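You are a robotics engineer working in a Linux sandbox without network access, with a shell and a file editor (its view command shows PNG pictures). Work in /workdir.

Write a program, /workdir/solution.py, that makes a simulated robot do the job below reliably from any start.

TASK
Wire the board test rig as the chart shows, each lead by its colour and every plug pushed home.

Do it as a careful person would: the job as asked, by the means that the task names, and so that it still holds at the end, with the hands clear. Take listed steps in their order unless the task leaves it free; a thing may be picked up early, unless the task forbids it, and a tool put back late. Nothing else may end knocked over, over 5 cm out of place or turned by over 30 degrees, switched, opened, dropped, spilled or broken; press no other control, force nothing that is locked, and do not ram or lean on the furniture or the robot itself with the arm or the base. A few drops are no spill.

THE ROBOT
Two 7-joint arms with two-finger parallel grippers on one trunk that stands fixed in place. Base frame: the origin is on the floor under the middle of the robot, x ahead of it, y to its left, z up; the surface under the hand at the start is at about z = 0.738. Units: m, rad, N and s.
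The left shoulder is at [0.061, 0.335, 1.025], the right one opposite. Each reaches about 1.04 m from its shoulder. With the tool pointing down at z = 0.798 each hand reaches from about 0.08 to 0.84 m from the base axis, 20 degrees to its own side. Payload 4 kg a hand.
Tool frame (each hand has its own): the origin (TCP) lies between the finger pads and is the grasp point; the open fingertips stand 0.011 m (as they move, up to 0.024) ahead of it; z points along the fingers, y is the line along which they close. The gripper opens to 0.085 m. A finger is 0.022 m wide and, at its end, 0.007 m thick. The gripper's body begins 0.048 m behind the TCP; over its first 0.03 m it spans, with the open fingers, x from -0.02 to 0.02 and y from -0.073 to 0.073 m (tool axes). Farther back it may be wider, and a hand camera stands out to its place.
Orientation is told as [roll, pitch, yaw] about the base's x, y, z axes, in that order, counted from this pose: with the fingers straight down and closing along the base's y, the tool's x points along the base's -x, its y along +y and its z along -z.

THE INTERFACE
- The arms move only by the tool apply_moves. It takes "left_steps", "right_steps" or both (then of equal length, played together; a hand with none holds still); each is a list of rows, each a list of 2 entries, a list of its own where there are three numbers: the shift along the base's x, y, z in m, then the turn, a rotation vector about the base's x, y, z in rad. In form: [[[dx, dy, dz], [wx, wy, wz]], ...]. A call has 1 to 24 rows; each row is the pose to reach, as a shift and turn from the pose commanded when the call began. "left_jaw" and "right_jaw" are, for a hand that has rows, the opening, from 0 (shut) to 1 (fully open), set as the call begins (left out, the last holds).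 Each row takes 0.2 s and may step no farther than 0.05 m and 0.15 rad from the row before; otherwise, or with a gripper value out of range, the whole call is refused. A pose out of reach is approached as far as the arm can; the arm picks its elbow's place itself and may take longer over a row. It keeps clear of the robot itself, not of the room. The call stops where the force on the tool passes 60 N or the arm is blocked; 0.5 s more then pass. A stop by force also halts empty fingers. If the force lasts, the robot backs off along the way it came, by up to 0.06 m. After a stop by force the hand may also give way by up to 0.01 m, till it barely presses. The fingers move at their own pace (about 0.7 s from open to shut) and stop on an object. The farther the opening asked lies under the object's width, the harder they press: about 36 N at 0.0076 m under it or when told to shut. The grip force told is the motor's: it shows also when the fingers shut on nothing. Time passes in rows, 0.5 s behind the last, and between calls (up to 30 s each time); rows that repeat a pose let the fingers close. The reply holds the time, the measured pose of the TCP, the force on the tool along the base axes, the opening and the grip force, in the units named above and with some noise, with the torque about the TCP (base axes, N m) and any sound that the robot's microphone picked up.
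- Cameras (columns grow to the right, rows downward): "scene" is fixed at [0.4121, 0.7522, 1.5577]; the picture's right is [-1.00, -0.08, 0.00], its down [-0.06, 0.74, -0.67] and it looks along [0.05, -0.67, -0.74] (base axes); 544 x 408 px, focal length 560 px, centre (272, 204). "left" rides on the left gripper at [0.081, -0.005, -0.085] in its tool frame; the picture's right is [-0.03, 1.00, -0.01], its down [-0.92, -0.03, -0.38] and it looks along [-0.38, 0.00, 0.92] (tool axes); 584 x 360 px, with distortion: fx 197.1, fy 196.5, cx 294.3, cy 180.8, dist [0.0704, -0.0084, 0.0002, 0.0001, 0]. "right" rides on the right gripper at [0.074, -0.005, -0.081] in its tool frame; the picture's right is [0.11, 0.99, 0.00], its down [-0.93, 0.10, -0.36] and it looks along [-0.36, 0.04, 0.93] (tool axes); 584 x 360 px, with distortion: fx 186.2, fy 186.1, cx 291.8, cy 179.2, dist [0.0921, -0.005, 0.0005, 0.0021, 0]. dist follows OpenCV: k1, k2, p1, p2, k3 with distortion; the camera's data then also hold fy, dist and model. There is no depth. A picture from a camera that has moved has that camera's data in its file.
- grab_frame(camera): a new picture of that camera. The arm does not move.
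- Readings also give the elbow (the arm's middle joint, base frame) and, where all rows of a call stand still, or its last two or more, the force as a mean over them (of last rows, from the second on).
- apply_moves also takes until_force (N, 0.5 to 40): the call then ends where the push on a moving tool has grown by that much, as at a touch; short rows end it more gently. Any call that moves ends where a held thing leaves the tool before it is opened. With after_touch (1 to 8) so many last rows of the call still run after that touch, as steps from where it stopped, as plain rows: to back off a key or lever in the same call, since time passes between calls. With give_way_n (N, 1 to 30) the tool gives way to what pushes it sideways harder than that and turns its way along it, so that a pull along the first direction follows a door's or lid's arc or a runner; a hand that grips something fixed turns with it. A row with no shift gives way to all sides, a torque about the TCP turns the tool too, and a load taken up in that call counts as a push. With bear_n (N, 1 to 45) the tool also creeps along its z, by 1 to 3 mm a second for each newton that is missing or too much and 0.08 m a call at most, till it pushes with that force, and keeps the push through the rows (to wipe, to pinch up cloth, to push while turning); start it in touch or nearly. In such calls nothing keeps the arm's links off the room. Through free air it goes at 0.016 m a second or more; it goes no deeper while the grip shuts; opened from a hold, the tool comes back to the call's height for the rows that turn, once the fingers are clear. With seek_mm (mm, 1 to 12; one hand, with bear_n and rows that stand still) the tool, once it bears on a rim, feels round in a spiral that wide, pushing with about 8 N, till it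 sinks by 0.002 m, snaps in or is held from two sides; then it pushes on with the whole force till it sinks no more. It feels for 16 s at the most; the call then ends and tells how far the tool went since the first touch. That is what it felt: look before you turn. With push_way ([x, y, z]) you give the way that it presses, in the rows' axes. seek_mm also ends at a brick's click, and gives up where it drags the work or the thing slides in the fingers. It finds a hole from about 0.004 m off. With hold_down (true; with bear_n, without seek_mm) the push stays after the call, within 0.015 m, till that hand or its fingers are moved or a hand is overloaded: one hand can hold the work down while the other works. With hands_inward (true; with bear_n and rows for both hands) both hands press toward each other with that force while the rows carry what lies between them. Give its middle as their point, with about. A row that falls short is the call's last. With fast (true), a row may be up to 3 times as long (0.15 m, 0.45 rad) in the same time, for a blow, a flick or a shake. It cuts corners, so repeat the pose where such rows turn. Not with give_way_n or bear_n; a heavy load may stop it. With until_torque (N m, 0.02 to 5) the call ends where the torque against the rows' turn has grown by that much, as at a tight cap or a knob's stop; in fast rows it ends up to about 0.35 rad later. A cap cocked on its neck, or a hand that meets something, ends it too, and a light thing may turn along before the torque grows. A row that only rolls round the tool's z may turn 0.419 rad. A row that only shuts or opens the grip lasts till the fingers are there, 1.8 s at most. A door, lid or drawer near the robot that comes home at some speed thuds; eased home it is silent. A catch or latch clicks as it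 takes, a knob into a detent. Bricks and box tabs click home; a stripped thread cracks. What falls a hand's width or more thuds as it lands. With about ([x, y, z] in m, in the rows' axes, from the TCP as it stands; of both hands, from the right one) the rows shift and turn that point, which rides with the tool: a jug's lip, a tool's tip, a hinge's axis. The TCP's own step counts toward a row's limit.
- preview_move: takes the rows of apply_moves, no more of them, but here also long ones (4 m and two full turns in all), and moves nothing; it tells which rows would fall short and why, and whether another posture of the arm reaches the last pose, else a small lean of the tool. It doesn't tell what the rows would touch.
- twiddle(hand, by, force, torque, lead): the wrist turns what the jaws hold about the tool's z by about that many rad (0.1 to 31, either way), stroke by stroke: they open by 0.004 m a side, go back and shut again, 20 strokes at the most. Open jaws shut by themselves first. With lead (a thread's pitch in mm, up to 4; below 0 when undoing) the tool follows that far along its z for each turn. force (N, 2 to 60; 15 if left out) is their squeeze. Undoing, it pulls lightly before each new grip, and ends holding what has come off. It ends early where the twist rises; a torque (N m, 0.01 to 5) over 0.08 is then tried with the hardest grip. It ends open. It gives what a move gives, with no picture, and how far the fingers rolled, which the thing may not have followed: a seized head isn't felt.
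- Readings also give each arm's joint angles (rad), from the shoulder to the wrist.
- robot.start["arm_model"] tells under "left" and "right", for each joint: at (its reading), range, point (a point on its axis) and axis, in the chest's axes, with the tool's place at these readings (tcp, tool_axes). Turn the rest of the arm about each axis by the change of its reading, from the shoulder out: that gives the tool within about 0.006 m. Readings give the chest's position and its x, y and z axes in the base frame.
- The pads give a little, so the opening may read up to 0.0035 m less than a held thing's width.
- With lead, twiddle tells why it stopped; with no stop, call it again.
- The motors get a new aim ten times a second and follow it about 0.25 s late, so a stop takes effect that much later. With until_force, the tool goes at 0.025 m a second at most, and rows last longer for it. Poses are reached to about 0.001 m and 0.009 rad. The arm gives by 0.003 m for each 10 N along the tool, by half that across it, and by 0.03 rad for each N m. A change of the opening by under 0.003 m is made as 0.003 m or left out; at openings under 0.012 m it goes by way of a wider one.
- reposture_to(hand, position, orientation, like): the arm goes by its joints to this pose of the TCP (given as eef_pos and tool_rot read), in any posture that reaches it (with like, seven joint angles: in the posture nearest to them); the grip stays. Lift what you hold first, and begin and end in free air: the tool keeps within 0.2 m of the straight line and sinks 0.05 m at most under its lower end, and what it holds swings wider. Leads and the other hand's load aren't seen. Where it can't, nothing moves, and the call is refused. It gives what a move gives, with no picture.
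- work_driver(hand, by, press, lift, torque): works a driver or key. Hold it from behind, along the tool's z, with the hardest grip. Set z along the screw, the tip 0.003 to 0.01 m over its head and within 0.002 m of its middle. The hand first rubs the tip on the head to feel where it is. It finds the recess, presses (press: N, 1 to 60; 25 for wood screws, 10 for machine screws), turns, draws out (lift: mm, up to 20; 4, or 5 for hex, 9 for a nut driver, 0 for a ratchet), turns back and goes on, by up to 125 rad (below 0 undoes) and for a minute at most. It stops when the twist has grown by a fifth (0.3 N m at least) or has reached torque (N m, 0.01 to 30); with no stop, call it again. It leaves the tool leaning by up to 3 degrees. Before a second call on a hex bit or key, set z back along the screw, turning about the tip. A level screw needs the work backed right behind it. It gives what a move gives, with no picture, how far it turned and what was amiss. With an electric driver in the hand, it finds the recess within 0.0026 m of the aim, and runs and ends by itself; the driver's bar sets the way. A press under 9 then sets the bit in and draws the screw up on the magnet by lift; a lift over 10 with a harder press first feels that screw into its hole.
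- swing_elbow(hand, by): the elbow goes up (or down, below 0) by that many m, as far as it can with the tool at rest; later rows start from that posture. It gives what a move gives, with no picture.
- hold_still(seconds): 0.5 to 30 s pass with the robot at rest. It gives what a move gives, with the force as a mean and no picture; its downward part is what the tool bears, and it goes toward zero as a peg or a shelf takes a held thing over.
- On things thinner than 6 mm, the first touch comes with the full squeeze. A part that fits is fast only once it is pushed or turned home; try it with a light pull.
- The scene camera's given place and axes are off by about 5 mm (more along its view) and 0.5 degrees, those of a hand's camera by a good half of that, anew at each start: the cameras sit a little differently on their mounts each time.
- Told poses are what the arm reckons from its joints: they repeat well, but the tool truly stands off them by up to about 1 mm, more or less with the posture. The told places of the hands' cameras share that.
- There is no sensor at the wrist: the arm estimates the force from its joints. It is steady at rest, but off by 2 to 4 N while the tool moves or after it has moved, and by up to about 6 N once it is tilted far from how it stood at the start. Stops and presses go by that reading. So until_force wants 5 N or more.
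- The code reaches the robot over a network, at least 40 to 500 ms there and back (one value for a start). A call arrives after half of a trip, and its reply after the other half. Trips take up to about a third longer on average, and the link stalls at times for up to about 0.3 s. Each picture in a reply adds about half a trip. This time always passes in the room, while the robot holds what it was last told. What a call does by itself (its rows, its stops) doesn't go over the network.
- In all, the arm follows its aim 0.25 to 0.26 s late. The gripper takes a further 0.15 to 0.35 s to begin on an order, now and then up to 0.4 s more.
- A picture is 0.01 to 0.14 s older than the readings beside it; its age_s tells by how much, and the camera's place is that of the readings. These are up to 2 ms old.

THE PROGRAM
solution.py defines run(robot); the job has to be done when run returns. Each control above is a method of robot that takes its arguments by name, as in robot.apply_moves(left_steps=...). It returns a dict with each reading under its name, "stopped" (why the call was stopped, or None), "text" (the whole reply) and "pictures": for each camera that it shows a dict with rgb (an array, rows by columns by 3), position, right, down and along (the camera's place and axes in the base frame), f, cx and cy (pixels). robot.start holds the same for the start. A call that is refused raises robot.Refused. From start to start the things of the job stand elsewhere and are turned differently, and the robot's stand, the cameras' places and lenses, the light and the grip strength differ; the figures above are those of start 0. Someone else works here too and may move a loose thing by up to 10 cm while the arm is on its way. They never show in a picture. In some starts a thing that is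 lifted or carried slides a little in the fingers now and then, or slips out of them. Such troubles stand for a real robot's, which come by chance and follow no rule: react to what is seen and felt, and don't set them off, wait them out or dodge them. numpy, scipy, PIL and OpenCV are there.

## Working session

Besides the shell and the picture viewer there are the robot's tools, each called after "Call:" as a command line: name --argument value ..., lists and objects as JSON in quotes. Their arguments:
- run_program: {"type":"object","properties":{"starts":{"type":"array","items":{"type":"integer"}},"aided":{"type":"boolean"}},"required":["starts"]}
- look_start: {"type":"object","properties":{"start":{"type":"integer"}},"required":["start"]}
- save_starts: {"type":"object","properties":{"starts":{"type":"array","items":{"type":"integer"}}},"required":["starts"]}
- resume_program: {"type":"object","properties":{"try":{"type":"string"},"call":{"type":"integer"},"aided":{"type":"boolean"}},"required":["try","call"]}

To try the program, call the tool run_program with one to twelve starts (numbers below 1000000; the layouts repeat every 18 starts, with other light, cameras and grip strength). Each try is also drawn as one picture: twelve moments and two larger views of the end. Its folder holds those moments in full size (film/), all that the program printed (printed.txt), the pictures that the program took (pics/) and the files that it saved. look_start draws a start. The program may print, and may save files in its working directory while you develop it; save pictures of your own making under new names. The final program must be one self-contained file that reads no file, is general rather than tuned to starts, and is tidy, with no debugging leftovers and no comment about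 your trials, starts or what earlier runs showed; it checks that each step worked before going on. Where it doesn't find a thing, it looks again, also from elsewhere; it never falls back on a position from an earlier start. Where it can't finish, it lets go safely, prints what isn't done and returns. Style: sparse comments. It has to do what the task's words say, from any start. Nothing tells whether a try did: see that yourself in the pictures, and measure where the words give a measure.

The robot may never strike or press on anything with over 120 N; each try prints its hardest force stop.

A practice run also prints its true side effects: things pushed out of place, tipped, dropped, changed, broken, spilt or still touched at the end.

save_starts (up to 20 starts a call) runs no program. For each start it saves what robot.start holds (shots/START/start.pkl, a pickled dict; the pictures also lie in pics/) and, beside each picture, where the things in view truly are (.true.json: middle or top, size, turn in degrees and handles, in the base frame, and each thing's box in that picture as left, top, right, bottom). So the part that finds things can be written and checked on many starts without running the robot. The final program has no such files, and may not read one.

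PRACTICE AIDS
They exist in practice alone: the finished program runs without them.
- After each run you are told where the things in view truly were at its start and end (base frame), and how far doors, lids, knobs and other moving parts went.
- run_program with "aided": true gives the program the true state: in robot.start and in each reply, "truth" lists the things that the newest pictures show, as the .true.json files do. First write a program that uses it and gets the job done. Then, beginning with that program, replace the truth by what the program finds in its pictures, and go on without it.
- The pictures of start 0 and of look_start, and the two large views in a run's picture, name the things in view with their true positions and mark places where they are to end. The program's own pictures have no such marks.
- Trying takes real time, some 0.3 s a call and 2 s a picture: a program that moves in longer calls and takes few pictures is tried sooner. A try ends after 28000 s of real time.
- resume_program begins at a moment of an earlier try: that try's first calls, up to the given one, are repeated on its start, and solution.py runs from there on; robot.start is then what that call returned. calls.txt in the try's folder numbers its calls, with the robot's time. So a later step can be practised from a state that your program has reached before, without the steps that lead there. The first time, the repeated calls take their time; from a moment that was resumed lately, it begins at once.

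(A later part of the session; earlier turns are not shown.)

Call:
resume_program --try "027_start44" --call 47

```text
start 44: the program ran to its end; ended at 140 s after 14 calls; force stops 0; side effects: test rig is still touched; rig grey lead a is still touched; picture: runs/028_start44/film.png
truly, at the start (base frame, m): grey test lead middle [0.662, 0.046, 0.735]; grey barrel plug middle [0.627, 0.138, 0.737], turned -69.0 degrees; grey barrel plug middle [0.655, 0.138, 0.736], turned -131.0 degrees; red test lead middle [0.546, 0.182, 0.735]; red banana plug middle [0.499, 0.255, 0.736], turned 4.0 degrees; red banana plug middle [0.504, 0.295, 0.736], turned -163.0 degrees; yellow test lead middle [0.601, 0.245, 0.734]; yellow banana plug middle [0.55, 0.357, 0.736], turned 5.0 degrees; yellow banana plug middle [0.655, 0.347, 0.736], turned -175.0 degrees; black test lead middle [0.511, -0.357, 0.735]; black banana plug middle [0.608, -0.34, 0.736], turned 148.0 degrees; black banana plug middle [0.59, -0.388, 0.736], turned -156.0 degrees; blue test lead middle [0.455, -0.385, 0.736]; blue banana plug middle [0.521, -0.393, 0.737], turned 52.0 degrees; blue banana plug middle [0.572, -0.416, 0.737], turned 154.0 degrees; green test lead middle [0.48, -0.508, 0.734]
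truly, at the end (base frame, m): grey test lead middle [0.657, 0.225, 0.822]; grey barrel plug middle [0.66, 0.329, 0.943], turned 110.0 degrees; grey barrel plug middle [0.738, 0.162, 0.738], turned 119.0 degrees; red test lead middle [0.546, 0.182, 0.735]; red banana plug middle [0.498, 0.255, 0.737], turned 7.0 degrees; red banana plug middle [0.504, 0.295, 0.736], turned 28.0 degrees; yellow test lead middle [0.601, 0.245, 0.734]; yellow banana plug middle [0.55, 0.357, 0.736], turned 5.0 degrees; yellow banana plug middle [0.655, 0.347, 0.736], turned -175.0 degrees; black test lead middle [0.511, -0.357, 0.735]; black banana plug middle [0.608, -0.34, 0.736], turned 148.0 degrees; black banana plug middle [0.59, -0.388, 0.736], turned -156.0 degrees; blue test lead middle [0.455, -0.385, 0.736]; blue banana plug middle [0.521, -0.393, 0.737], turned 52.0 degrees; blue banana plug middle [0.572, -0.416, 0.737], turned 154.0 degrees; green test lead middle [0.48, -0.508, 0.734]
0 101.7 [672.2, 19.0, 776.3] [1.1, -1.3, 1.8] 
up22 104.0 [665.3, 21.9, 777.6] [2.3, 5.4, -12.5] 
hold 105.6 [665.3, 21.7, 778.1] [1.3, 4.3, -14.8] 
hold 107.2 [665.2, 21.7, 778.3] [2.6, 3.0, -13.4] 
hold 109.8 [665.2, 21.5, 778.8] [2.6, 2.7, -17.5] 
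hold 113.5 [665.1, 21.2, 779.5] [3.5, 2.3, -16.6] 
rows 116.1 [665.1, 21.1, 779.9] [0.3, 2.9, -15.9] 
up10 117.5 [665.3, 20.9, 780.3] [7.2, 4.9, -17.3] 
hold 120.2 [665.3, 20.7, 780.7] [5.7, 5.1, -14.3] 
pull 132.6 [658.0, 339.7, 963.6] [-0.6, -1.2, -0.5] 
 132.6 [663.3, 18.3, 786.4] [-4.4, 0.8, -12.2] 
down 135.1 [663.9, 18.3, 787.0] [-24.7, -9.8, 13.7] 
hold 136.8 [664.0, 18.6, 786.6] [-23.1, -9.5, 14.2] 
hold 139.4 [664.1, 19.2, 785.5] [-21.5, -7.9, 12.7]
```

```bash
cd /workdir && wc -l src/*.py && cat b.sh
```

```text
  116 src/a_geom.py
  206 src/b_rig.py
  123 src/b_room.py
   69 src/c_arm.py
  343 src/d_motion.py
  225 src/e_plugs.py
   93 src/f_survey.py
  383 src/g_hands.py
  246 src/h_job.py
 1804 total
./build.sh src/a_geom.py src/b_rig.py src/b_room.py src/c_arm.py src/d_motion.py src/e_plugs.py src/f_survey.py src/g_hands.py src/h_job.py "$@"
```

```bash
cd /workdir && cat src/a_geom.py src/d_motion.py
```

```text
from collections import defaultdict, namedtuple
from contextlib import contextmanager
from itertools import product

import cv2
import numpy as np
from scipy import ndimage
from scipy.optimize import least_squares, linear_sum_assignment, minimize
from scipy.spatial.transform import Rotation

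DOWN = np.diag([-1.0, 1.0, -1.0])
UP = np.array([0.0, 0.0, 1.0])
HANDS = ("left", "right")


class Trouble(Exception):
    """A step did not work."""


def unit(v):
    v = np.asarray(v, float)
    return v / max(np.linalg.norm(v), 1e-12)


def rot(vec):
    return cv2.Rodrigues(np.asarray(vec, float))[0]


def rot_z(angle):
    return rot([0, 0, angle])


def rot_y(angle):
    return rot([0, angle, 0])


def rotvec(matrix):
    return Rotation.from_matrix(matrix).as_rotvec()


def wrap(angle):
    return (angle + np.pi) % (2 * np.pi) - np.pi


class Frame:
    """An upright frame: its origin and its turn about the vertical."""

    def __init__(self, x, y, z, yaw):
        self.centre, self.yaw, self.axes = np.array([x, y, z]), yaw, rot_z(yaw)

    def world(self, local):
        return np.asarray(local, float) @ self.axes.T + self.centre

    def local(self, points):
        return (np.asarray(points, float) - self.centre) @ self.axes


class View:
    """A picture with its camera's pose and lens."""

    def __init__(self, data):
        self.rgb = np.ascontiguousarray(data["rgb"])
        self.pos = np.array(data["position"], float)
        u, _, vt = np.linalg.svd(np.column_stack([data["right"], data["down"], data["along"]]))
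        self.axes = u @ vt
        self.f = np.array([data["f"], data.get("fy", data["f"])], float)
        self.c = np.array([data["cx"], data["cy"]], float)
        self.dist = np.array(data.get("dist", np.zeros(5)), float)
        self.tool, self.width = None, None

    def project(self, points):
        q = (np.asarray(points, float) - self.pos) @ self.axes
        z = np.maximum(q[..., 2], 1e-4)
        x, y = q[..., 0] / z, q[..., 1] / z
        r2 = np.minimum(x * x + y * y, 3.2)
        k1, k2, p1, p2, k3 = self.dist
        gain = 1 + r2 * (k1 + r2 * (k2 + r2 * k3))
        u = x * gain + 2 * p1 * x * y + p2 * (r2 + 2 * x * x)
        v = y * gain + p1 * (r2 + 2 * y * y) + 2 * p2 * x * y
        return np.stack([u, v], -1) * self.f + self.c

    def rays(self, pixels):
        pixels = np.asarray(pixels, float)
        matrix = np.array([[self.f[0], 0, self.c[0]], [0, self.f[1], self.c[1]], [0, 0, 1]])
        flat = cv2.undistortPointsIter(pixels.reshape(-1, 1, 2), matrix, self.dist, None, None,
                                       (cv2.TERM_CRITERIA_COUNT, 20, 0))[:, 0]
        rays = np.column_stack([flat, np.ones(len(flat))]) @ self.axes.T
        rays /= np.linalg.norm(rays, axis=1, keepdims=True)
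        return rays.reshape(pixels.shape[:-1] + (3,))

    def all_rays(self):
        h, w = self.rgb.shape[:2]
        coarse = np.stack(np.meshgrid(*[(np.arange(n // 4) + 0.5) * n / (n // 4) - 0.5 for n in (w, h)]), -1)
        return cv2.resize(self.rays(coarse), (w, h))

    def past_fingers(self, rays):
        """Which rays the camera's own gripper lets by."""
        if self.tool is None:
            return np.ones(rays.shape[:-1], bool)
        eye, rays = (self.pos - self.tool[0]) @ self.tool[1], rays @ self.tool[1]
        front, back = [eye + rays * ((x - eye[0]) / np.minimum(rays[..., :1], -1e-6)) for x in (0.012, -0.012)]
        end = 0.027 - 1.75 * self.width ** 2
        inside = np.abs(back[..., 1]) < np.minimum(self.width / 2 - 0.003, 0.065 + front[..., 2])
        outside = np.abs(front[..., 1]) > self.width / 2 + 0.014 + 0.55 * (end - front[..., 2])
        return (front[..., 2] > end) | (inside | outside) & (front[..., 2] > -0.04)

    def on_plane(self, rays, z):
        return self.pos + rays * ((z - self.pos[2]) / np.minimum(rays[..., 2:], -1e-6))

    def sample(self, points, image=None):
        """The picture's values at a grid of points in the room, and where it shows them."""
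        image = self.rgb if image is None else image
        uv = np.clip(self.project(points), -9, 9999).astype(np.float32)
        h, w = image.shape[:2]
        seen = (uv[..., 0] >= 0) & (uv[..., 0] <= w - 1) & (uv[..., 1] >= 0) & (uv[..., 1] <= h - 1)
        return cv2.remap(image, uv, None, cv2.INTER_LINEAR, borderMode=cv2.BORDER_REPLICATE), seen
from c_arm import *

FULL_OPENING = 0.085
FINGER_END, FINGER_HALF, OPEN_TIPS = 0.0237, 0.011, 0.012 * UP
STORED = (0.53, 0.98, 0.45)  # from where on, and how high, instruments fill the bench's far left corner
GIVE = np.array([0.00015, 0.00015, 0.00028])  # m per N
# Spheres (x, y, z, radius) that cover the hand behind its fingertips, in the tool's axes.
HAND_SPHERES = np.array([
    [0, 0.018, -0.012, 0.012], [0, -0.018, -0.012, 0.012], [0, 0.035, -0.045, 0.02], [0, -0.035, -0.045, 0.02],
    [0, 0.05, -0.075, 0.022], [0, -0.05, -0.075, 0.022], [0, 0, -0.05, 0.02], [0, 0, -0.095, 0.04],
    [0, 0, -0.135, 0.045], [0, 0, -0.185, 0.047], [0, 0, -0.245, 0.05], [0, 0, -0.31, 0.06],
    [0.084, 0, -0.097, 0.024], [0.055, 0.025, -0.16, 0.028], [0.055, -0.025, -0.16, 0.028], [-0.05, 0, -0.1, 0.022]])
ARM_RADII = np.concatenate([HAND_SPHERES[:, 3], [0.05, 0.05, 0.055, 0.075, 0.07, 0.065, 0.065, 0.07]])

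Plan = namedtuple("Plan", "cost hand index path posture way")


def other(hand):
    return HANDS[1 - HANDS.index(hand)]


def aim_axes(aim):
    """Tool axes of aims given as (x, y, z, yaw, pitch, roll); with pitch over 0 the camera is uppermost."""
    aim = np.asarray(aim)
    turn = Rotation.from_euler("ZXY", aim.reshape(-1, 6)[:, [3, 5, 4]])
    return turn.as_matrix().reshape(aim.shape[:-1] + (3, 3)) @ DOWN


def angles_of(axes, near_yaw):
    yaw, roll, pitch = Rotation.from_matrix(axes @ DOWN).as_euler("ZXY")
    return near_yaw + wrap(yaw - near_yaw), pitch, roll


def aim_at(point, held, yaw, pitch=0.0, roll=0.0):
    """The aim that brings a point given in the tool's axes to a point in the room."""
    aim = np.array([*point, yaw, pitch, roll])
    return shifted(aim, -aim_axes(aim) @ held)


def shifted(aim, by):
    return np.asarray(aim) + [*by, 0, 0, 0]


def raised(aim, height):
    return shifted(aim, height * UP)


def box_distance(points, half):
    d = np.abs(points) - half
    return np.linalg.norm(np.maximum(d, 0), axis=-1) + np.minimum(d.max(-1), 0)


def spheres(points, tool):
    hand = points[:, 7, None] + HAND_SPHERES[:, :3] @ tool.transpose(0, 2, 1)
    share = np.array([0.25, 0.5, 0.75, 1])[:, None]
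    links = [points[:, a, None] + (points[:, b] - points[:, a])[:, None] * share for a, b in ((5, 3), (3, 1))]
    return np.concatenate([hand] + links, 1)


class Room:
    """What the arms keep clear of. The bench's frame lies at its near right corner, the chart's at its foot."""

    def __init__(self, rig, bench, chart):
        self.rig, self.bench, self.chart = rig, bench, chart
        self.filled, self.pale, self.rig_top = {}, None, None

    def follow_rig(self, view):
        """Takes the rig's pose from a picture if it has been moved; tells the pose that the picture shows, if any."""
        seen = self.rig_top.locate(view, self.rig)
        if seen and np.linalg.norm(seen.world(MODULE_BOX) - self.rig.world(MODULE_BOX), axis=1).max() > 0.005:
            self.rig = seen
        return seen

    def on_bench(self, points):
        """How far points are inside the edges of the bench's top."""
        local = self.bench.local(points)[..., :2]
        return np.minimum(local, [BENCH_DEPTH, BENCH_WIDTH] - local).min(-1)

    def from_board(self, points):
        return box_distance(self.rig.local(points)[..., :2], BOARD_BOX[1, :2])

    def distance(self, points):
        rig = self.rig
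        local = rig.local(points)
        gaps = [points[..., 2] - rig.table, box_distance(local + [0, 0, 0.05], [0.103, 0.173, 0.05])]
        for name in self.filled:
            gaps.append(box_distance(points - rig.socket(name), [0, 0, 0.035]) - 0.007)
        x, y, z = np.moveaxis(self.chart.local(points), -1, 0)
        face = z * np.sin(CHART_LEAN) - x * np.cos(CHART_LEAN)
        gaps.append(np.maximum.reduce([face, np.abs(y) - CHART_WIDTH / 2, z - 0.27]) - 0.012)
        x, y, z = np.moveaxis(self.bench.local(points), -1, 0)
        gaps.append(y - np.interp(z, [0.3, 0.5], [0.008, 0.03]))
        gaps.append(np.maximum.reduce([STORED[0] - x, STORED[1] - y, z - STORED[2]]))
        gaps.append(np.hypot(points[..., 0] + 0.03, points[..., 1]) - 0.06)
        return np.minimum.reduce(gaps)


class Body:
    """The robot's two arms: where they are aimed, and how they get elsewhere."""

    def __init__(self, robot, start):
        self.robot, self.state, self.room, self.heard = robot, start, None, ""
        self.arms = {h: Arm(start["arm_model"][h], start["chest position"]) for h in HANDS}
        self.mounts = {h: np.zeros(6) for h in HANDS}
        self.told, self.aims, self.eyes = {}, {h: np.zeros(6) for h in HANDS}, {}
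        for hand in HANDS:
            self.resync(hand)
            pos, axes = self.pose(hand)
            self.eyes[hand] = (start["pictures"][hand]["position"] - pos) @ axes

    def call(self, control, **arguments):
        try:
            self.state = getattr(self.robot, control)(**arguments)
        except self.robot.Refused as refusal:
            raise Trouble("a move was refused: %s" % refusal)
        self.heard += str(self.state.get("heard") or "")

    def pose(self, hand):
        turn = Rotation.from_euler("xyz", self.state[hand + "_tool_rot"]).as_matrix()
        return np.array(self.state[hand + "_eef_pos"]), turn @ DOWN

    def joints(self, hand):
        return np.array(self.state[hand + "_joint angles"])

    def width(self, hand):
        return self.state[hand + "_width"]

    def force(self, hand):
        return np.array(self.state[hand + "_wrist_force"])

    def resync(self, hand):
        pos, axes = self.told[hand] = self.pose(hand)
        self.aims[hand] = np.array([*pos, *angles_of(axes, self.aims[hand][3])])

    def look(self, camera):
        view = View(self.robot.grab_frame(camera=camera)["pictures"][camera])
        if camera in HANDS:
            view = corrected(view, self.mounts[camera])
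            view.tool, view.width = self.pose(camera), self.width(camera)
        return view

    def move(self, hand, *aims, step=0.04, jaw=None, **options):
        """Goes straight from aim to aim; tells whether the hand got there unstopped."""
        rows, last = [], self.aims[hand]
        for aim in aims:
            d = np.asarray(aim) - last
            count = int(max(np.linalg.norm(d[:3]) / step, np.hypot(abs(d[3]) + abs(d[4]), d[5]) / 0.145)) + 1
            rows += [last + d * (i + 1) / count for i in range(count)]
            last = rows[-1]
        if jaw is not None:
            options[hand + "_jaw"] = min(jaw / FULL_OPENING, 1.0)
        for chunk in np.array_split(rows, -(-len(rows) // 24)):
            pos, axes = self.told[hand]
            steps = [[(row[:3] - pos).tolist(), rotvec(aim_axes(row) @ axes.T).tolist()] for row in chunk]
            self.call("apply_moves", **{hand + "_steps": steps}, **options)
            self.aims[hand], self.told[hand] = chunk[-1], (chunk[-1][:3], aim_axes(chunk[-1]))
            if self.state["stopped"] or "out of reach" in self.state["text"]:
                self.resync(hand)
                return False
        return True

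    def travel(self, hand, *aims, **options):
        if not self.move(hand, *aims, **options):
            raise Trouble("the %s hand didn't get there: %s" % (hand, self.state["stopped"] or "out of reach"))

    def shift(self, hand, by, **options):
        return self.move(hand, shifted(self.aims[hand], by), **options)

    def unload(self, hand):
        """Takes back what the arm has given under a push."""
        self.resync(hand)
        if np.linalg.norm(self.force(hand)) > 6:
            self.shift(hand, self.force(hand) * GIVE)
            self.resync(hand)

    def grip(self, hand, opening):
        self.shift(hand, [0, 0, 0], jaw=opening)

    def risk(self, hand, q, rival=None):
        """A cost for each posture: small in the open, infinite where it would touch or pass a joint's end."""
        arm = self.arms[hand]
        points, hinges, tool = arm.forward(q)
        centres = spheres(points, tool)
        gaps = self.room.distance(centres) - ARM_RADII
        near_hand, near_room = gaps[:, :16].min(1), gaps[:, 16:].min(1)
        near_arm = (box_distance(centres[:, :16] - arm.shoulder, [0, 0, 0.15]) - ARM_RADII[:16]).min(1) - 0.09
        if rival is not False:
            rival = self.joints(other(hand)) if rival is None else rival
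            others = spheres(*self.arms[other(hand)].forward(rival[None])[::2])[0]
            squares = (centres ** 2).sum(-1)[..., None] + (others ** 2).sum(-1) - 2 * centres @ others.T
            apart = np.sqrt(np.abs(squares)) - ARM_RADII - ARM_RADII[:, None]
            near_arm = np.minimum(near_arm, apart.min((1, 2)) - 0.015)
        # With the upper arm upright, the elbow may swing to any side.
        margins = np.array([near_hand / 0.015, near_room / 0.06, near_arm / 0.04, arm.slack(q) / 0.2, q[:, 3] / 0.6, np.abs(q[:, 1]) / 0.25])
        cost = [1, 1.5, 1, 1, 1, 3 if hand == "right" else 0.5] @ np.maximum(1 - margins, 0)
        return np.where(margins.min(0) < 0, np.inf, cost + 0.5 * hinges[:, 3, 2] ** 4 + 0.04 * q[:, 0] ** 2)

    def simulate_leg(self, hand, q, begin, end, grace, rival):
        """As simulate, for one straight move; its first steps of grace may be risky."""
        arm, d, worst, travel = self.arms[hand], end - begin, np.zeros(len(q)), np.zeros(len(q))
        counts = np.ceil(np.maximum(np.linalg.norm(d[:, :3], axis=1) / 0.04, np.linalg.norm(d[:, 3:], axis=1) / 0.2))
        for i in range(1, int(counts.max(initial=0)) + 1):
            live = np.flatnonzero(np.isfinite(worst) & (counts >= i))
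            if not len(live):
                break
            aims = begin[live] + d[live] * (i / counts[live, None])
            new, reached = arm.settle(q[live], aims[:, :3], aim_axes(aims))
            jump = np.abs(new - q[live]).max(1)
            cost = np.where(reached & (jump < 0.7), self.risk(hand, new, rival) + 4 * np.maximum(jump - 0.35, 0), np.inf)
            worst[live] = np.maximum(worst[live], np.where(grace[live] >= i, np.minimum(cost, 3), cost))
            travel[live] += jump
            q[live] = new
        return q, worst, travel

    def simulate(self, hand, q, paths, rival=None):
        """Where the arm's joints end up along each path of aims, the worst risk on it, and their travel."""
        arm, q = self.arms[hand], q.copy()
        wrists = np.linalg.norm(paths[..., :3] - arm.hand * aim_axes(paths)[..., 2] - arm.shoulder, axis=-1)
        worst, travel = np.where(wrists.max(1) < arm.upper + arm.fore + 0.005, 0, np.inf), np.zeros(len(q))
        grace = 2 * (np.isinf(self.risk(hand, q, rival)) | (q[:, 3] < 0.25))
        for begin, end in zip(paths.swapaxes(0, 1), paths.swapaxes(0, 1)[1:]):
            live = np.flatnonzero(np.isfinite(worst))
            _, firsts, same = np.unique(np.hstack([q, end])[live], axis=0, return_index=True, return_inverse=True)
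            some = live[firsts]
            ends, risks, travels = self.simulate_leg(hand, q[some], begin[some], end[some], (grace * (travel == 0))[some], rival)
            q[live], worst[live], travel[live] = ends[same], np.maximum(worst[live], risks[same]), travel[live] + travels[same]
        return q, worst, travel

    def approaches(self, hand, aim):
        """Ways from the present aim to another: straight or over the top, turning either way round."""
        now, ways = self.aims[hand], []
        turn = wrap(aim[3] - now[3])
        for yaw in (now[3] + turn, now[3] + turn - np.copysign(2 * np.pi, turn)):
            end = np.array([*aim[:3], yaw, *aim[4:]])
            far = np.linalg.norm(end[:2] - now[:2]) > 0.06 or abs(yaw - now[3]) > 0.6
            height = self.room.rig.top + 0.13 if far else 0
            ways.append([now] + [raised(a, max(height - a[2], 0)) for a in (now, end)] + [end])
        return np.array(ways)

    def ease(self, hand, aim):
        """The least risk of any posture at this aim, the other arm left aside."""
        return self.risk(hand, self.arms[hand].inverse(aim[:3], aim_axes(aim)), False).min(initial=np.inf)

    def plan(self, hand, paths, costs, rival=None):
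        """Ranks the ways to take up and follow one of the paths, if need be in another posture."""
        arm, now = self.arms[hand], self.joints(hand)
        paths = np.array(paths, float)
        firsts, which = np.unique(paths[:, 0], axis=0, return_inverse=True)

        def ranked(starts):
            options = [(i, *start) for k, *start in starts if np.isfinite(start[2]) for i in np.flatnonzero(which == k)]
            if not options:
                return []
            index, postures, ways, efforts = zip(*options)
            _, risks, travels = self.simulate(hand, np.array(postures), paths[list(index)], rival)
            totals = np.take(costs, index) + efforts + risks + 0.05 * travels
            return [Plan(totals[i], hand, index[i], paths[index[i]], postures[i], ways[i])
                    for i in np.argsort(totals) if np.isfinite(totals[i])]

        ways = np.concatenate([self.approaches(hand, aim) for aim in firsts])
        ends, risks, travels = self.simulate(hand, np.tile(now, (len(ways), 1)), ways)
        plans = ranked([(i // 2, ends[i], ways[i], 0.5 * risks[i] + 0.08 * travels[i]) for i in range(len(ways))])
        if not (plans and plans[0].cost < min(costs) + 1.4):
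            postures = [arm.inverse(aim[:3], aim_axes(aim)) for aim in firsts]
            plans += ranked([(k, q, None, 0.9 + 0.5 * risk + 0.2 * np.abs(q - now).max())
                             for k, some in enumerate(postures) for q, risk in zip(some, self.risk(hand, some))])
        return plans

    def joint_route(self, hand, goal):
        """Postures to pass on the way to another, such that the hand stays high and clear."""
        arm, now = self.arms[hand], self.joints(hand)
        ends = arm.forward(np.array([now, goal]))[0][:, 7]
        rng = np.random.default_rng(0)
        vias = (now + goal) / 2 + rng.normal(size=(150, 7)) * np.linspace(0, 1, 150)[:, None] * [1, 0.6, 1, 0.6, 1, 1, 0.5]
        share = np.linspace(0, 1, 13)[1:, None, None]
        q = np.concatenate([now + (vias - now) * share, vias + (goal - vias) * share])
        flat = q.reshape(-1, 7)
        points, _, tool = arm.forward(flat)
        from_ends = np.linalg.norm(points[:, 7, None] - ends, axis=-1)
        floor = np.minimum((ends[:, 2] - 0.012 + 0.5 * from_ends).min(1), self.room.rig.top + 0.12)
        wide = (points[:, 7, 2] < floor) | (points[:, 7, 0] < 0.2) | (np.abs(points[:, 5:, 1]).max(1) > 0.65)
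        risks = np.where(wide, np.inf, self.risk(hand, flat)).reshape(q.shape[:2]).max(0)
        totals = risks + 0.3 * (np.abs(vias - now).max(1) + np.abs(goal - vias).max(1)) + np.linspace(0, 0.3, 150)
        best = totals.argmin()
        if not np.isfinite(totals[best]):
            return None
        track = np.concatenate([ends[:1], points[:, 7].reshape(len(q), -1, 3)[:, best]])
        stops = [0]
        while stops[-1] < len(q):
            a = stops[-1]
            b = len(q) if best == 0 or a >= len(share) else len(share)
            while b > a + 1 and (np.linalg.norm(track[a:b + 1] - np.linspace(track[a], track[b], b + 1 - a), axis=1).max() > 0.12
                                 or track[a:b + 1, 2].min() < min(track[a, 2], track[b, 2]) - 0.03):
                b -= 1
            stops.append(b)
        return q[np.array(stops[1:]) - 1, best]

    def take_up(self, plan, jaw):
        """Brings the arm to a plan's first aim in the plan's posture."""
        hand, aim = plan.hand, plan.path[0]
        if plan.way is not None:
            self.travel(hand, *plan.way[1:], jaw=jaw)
        else:
            route = self.joint_route(hand, plan.posture)
            if route is None:
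                return False
            self.grip(hand, jaw)
            points, _, tools = self.arms[hand].forward(route)
            points[-1, 7], tools[-1] = aim[:3], aim_axes(aim)
            for q, pos, axes in zip(route, points[:, 7], tools):
                self.call("reposture_to", hand=hand, position=pos.tolist(), like=q.tolist(),
                          orientation=Rotation.from_matrix(axes @ DOWN).as_euler("xyz").tolist())
                self.resync(hand)
                if self.state["stopped"]:
                    raise Trouble("the %s arm was stopped on its way" % hand)
        self.aims[hand], self.told[hand] = aim.copy(), (aim[:3], aim_axes(aim))
        return True

    def start_best(self, plans, jaw=None):
        for plan in sorted(plans, key=lambda plan: plan.cost)[:60]:
            if self.take_up(plan, jaw):
                return plan
        raise Trouble("no arm can get there")

    def go(self, hand, aims, costs, jaw=None):
        """Goes to the best of several aims."""
        return self.start_best(self.plan(hand, np.array(aims)[:, None], costs), jaw)

    def choose(self, hand, paths, costs, rival=None):
        """The index of the best path that goes on from the present aim and posture."""
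        paths = np.array([[self.aims[hand], *path] for path in paths])
        _, risks, travels = self.simulate(hand, np.tile(self.joints(hand), (len(paths), 1)), paths, rival)
        totals = costs + risks + 0.05 * travels
        if not np.isfinite(totals.min()):
            raise Trouble("the %s arm finds no clear way on" % hand)
        return totals.argmin()

    def look_at(self, hand, point, distance, yaws, pitches, slant=0.38):
        """A picture of a point, seen at a slant to the tool's z; earlier yaws and pitches (degrees) are liked better."""
        target = self.eyes[hand] + distance * rot_y(-slant) @ UP
        aims = [aim_at(point, target, *np.radians([yaw, pitch])) for yaw in yaws for pitch in pitches]
        self.go(hand, aims, [0.25 * (i + j) for i in range(len(yaws)) for j in range(len(pitches))], jaw=0.02)
        return self.look(hand)
```

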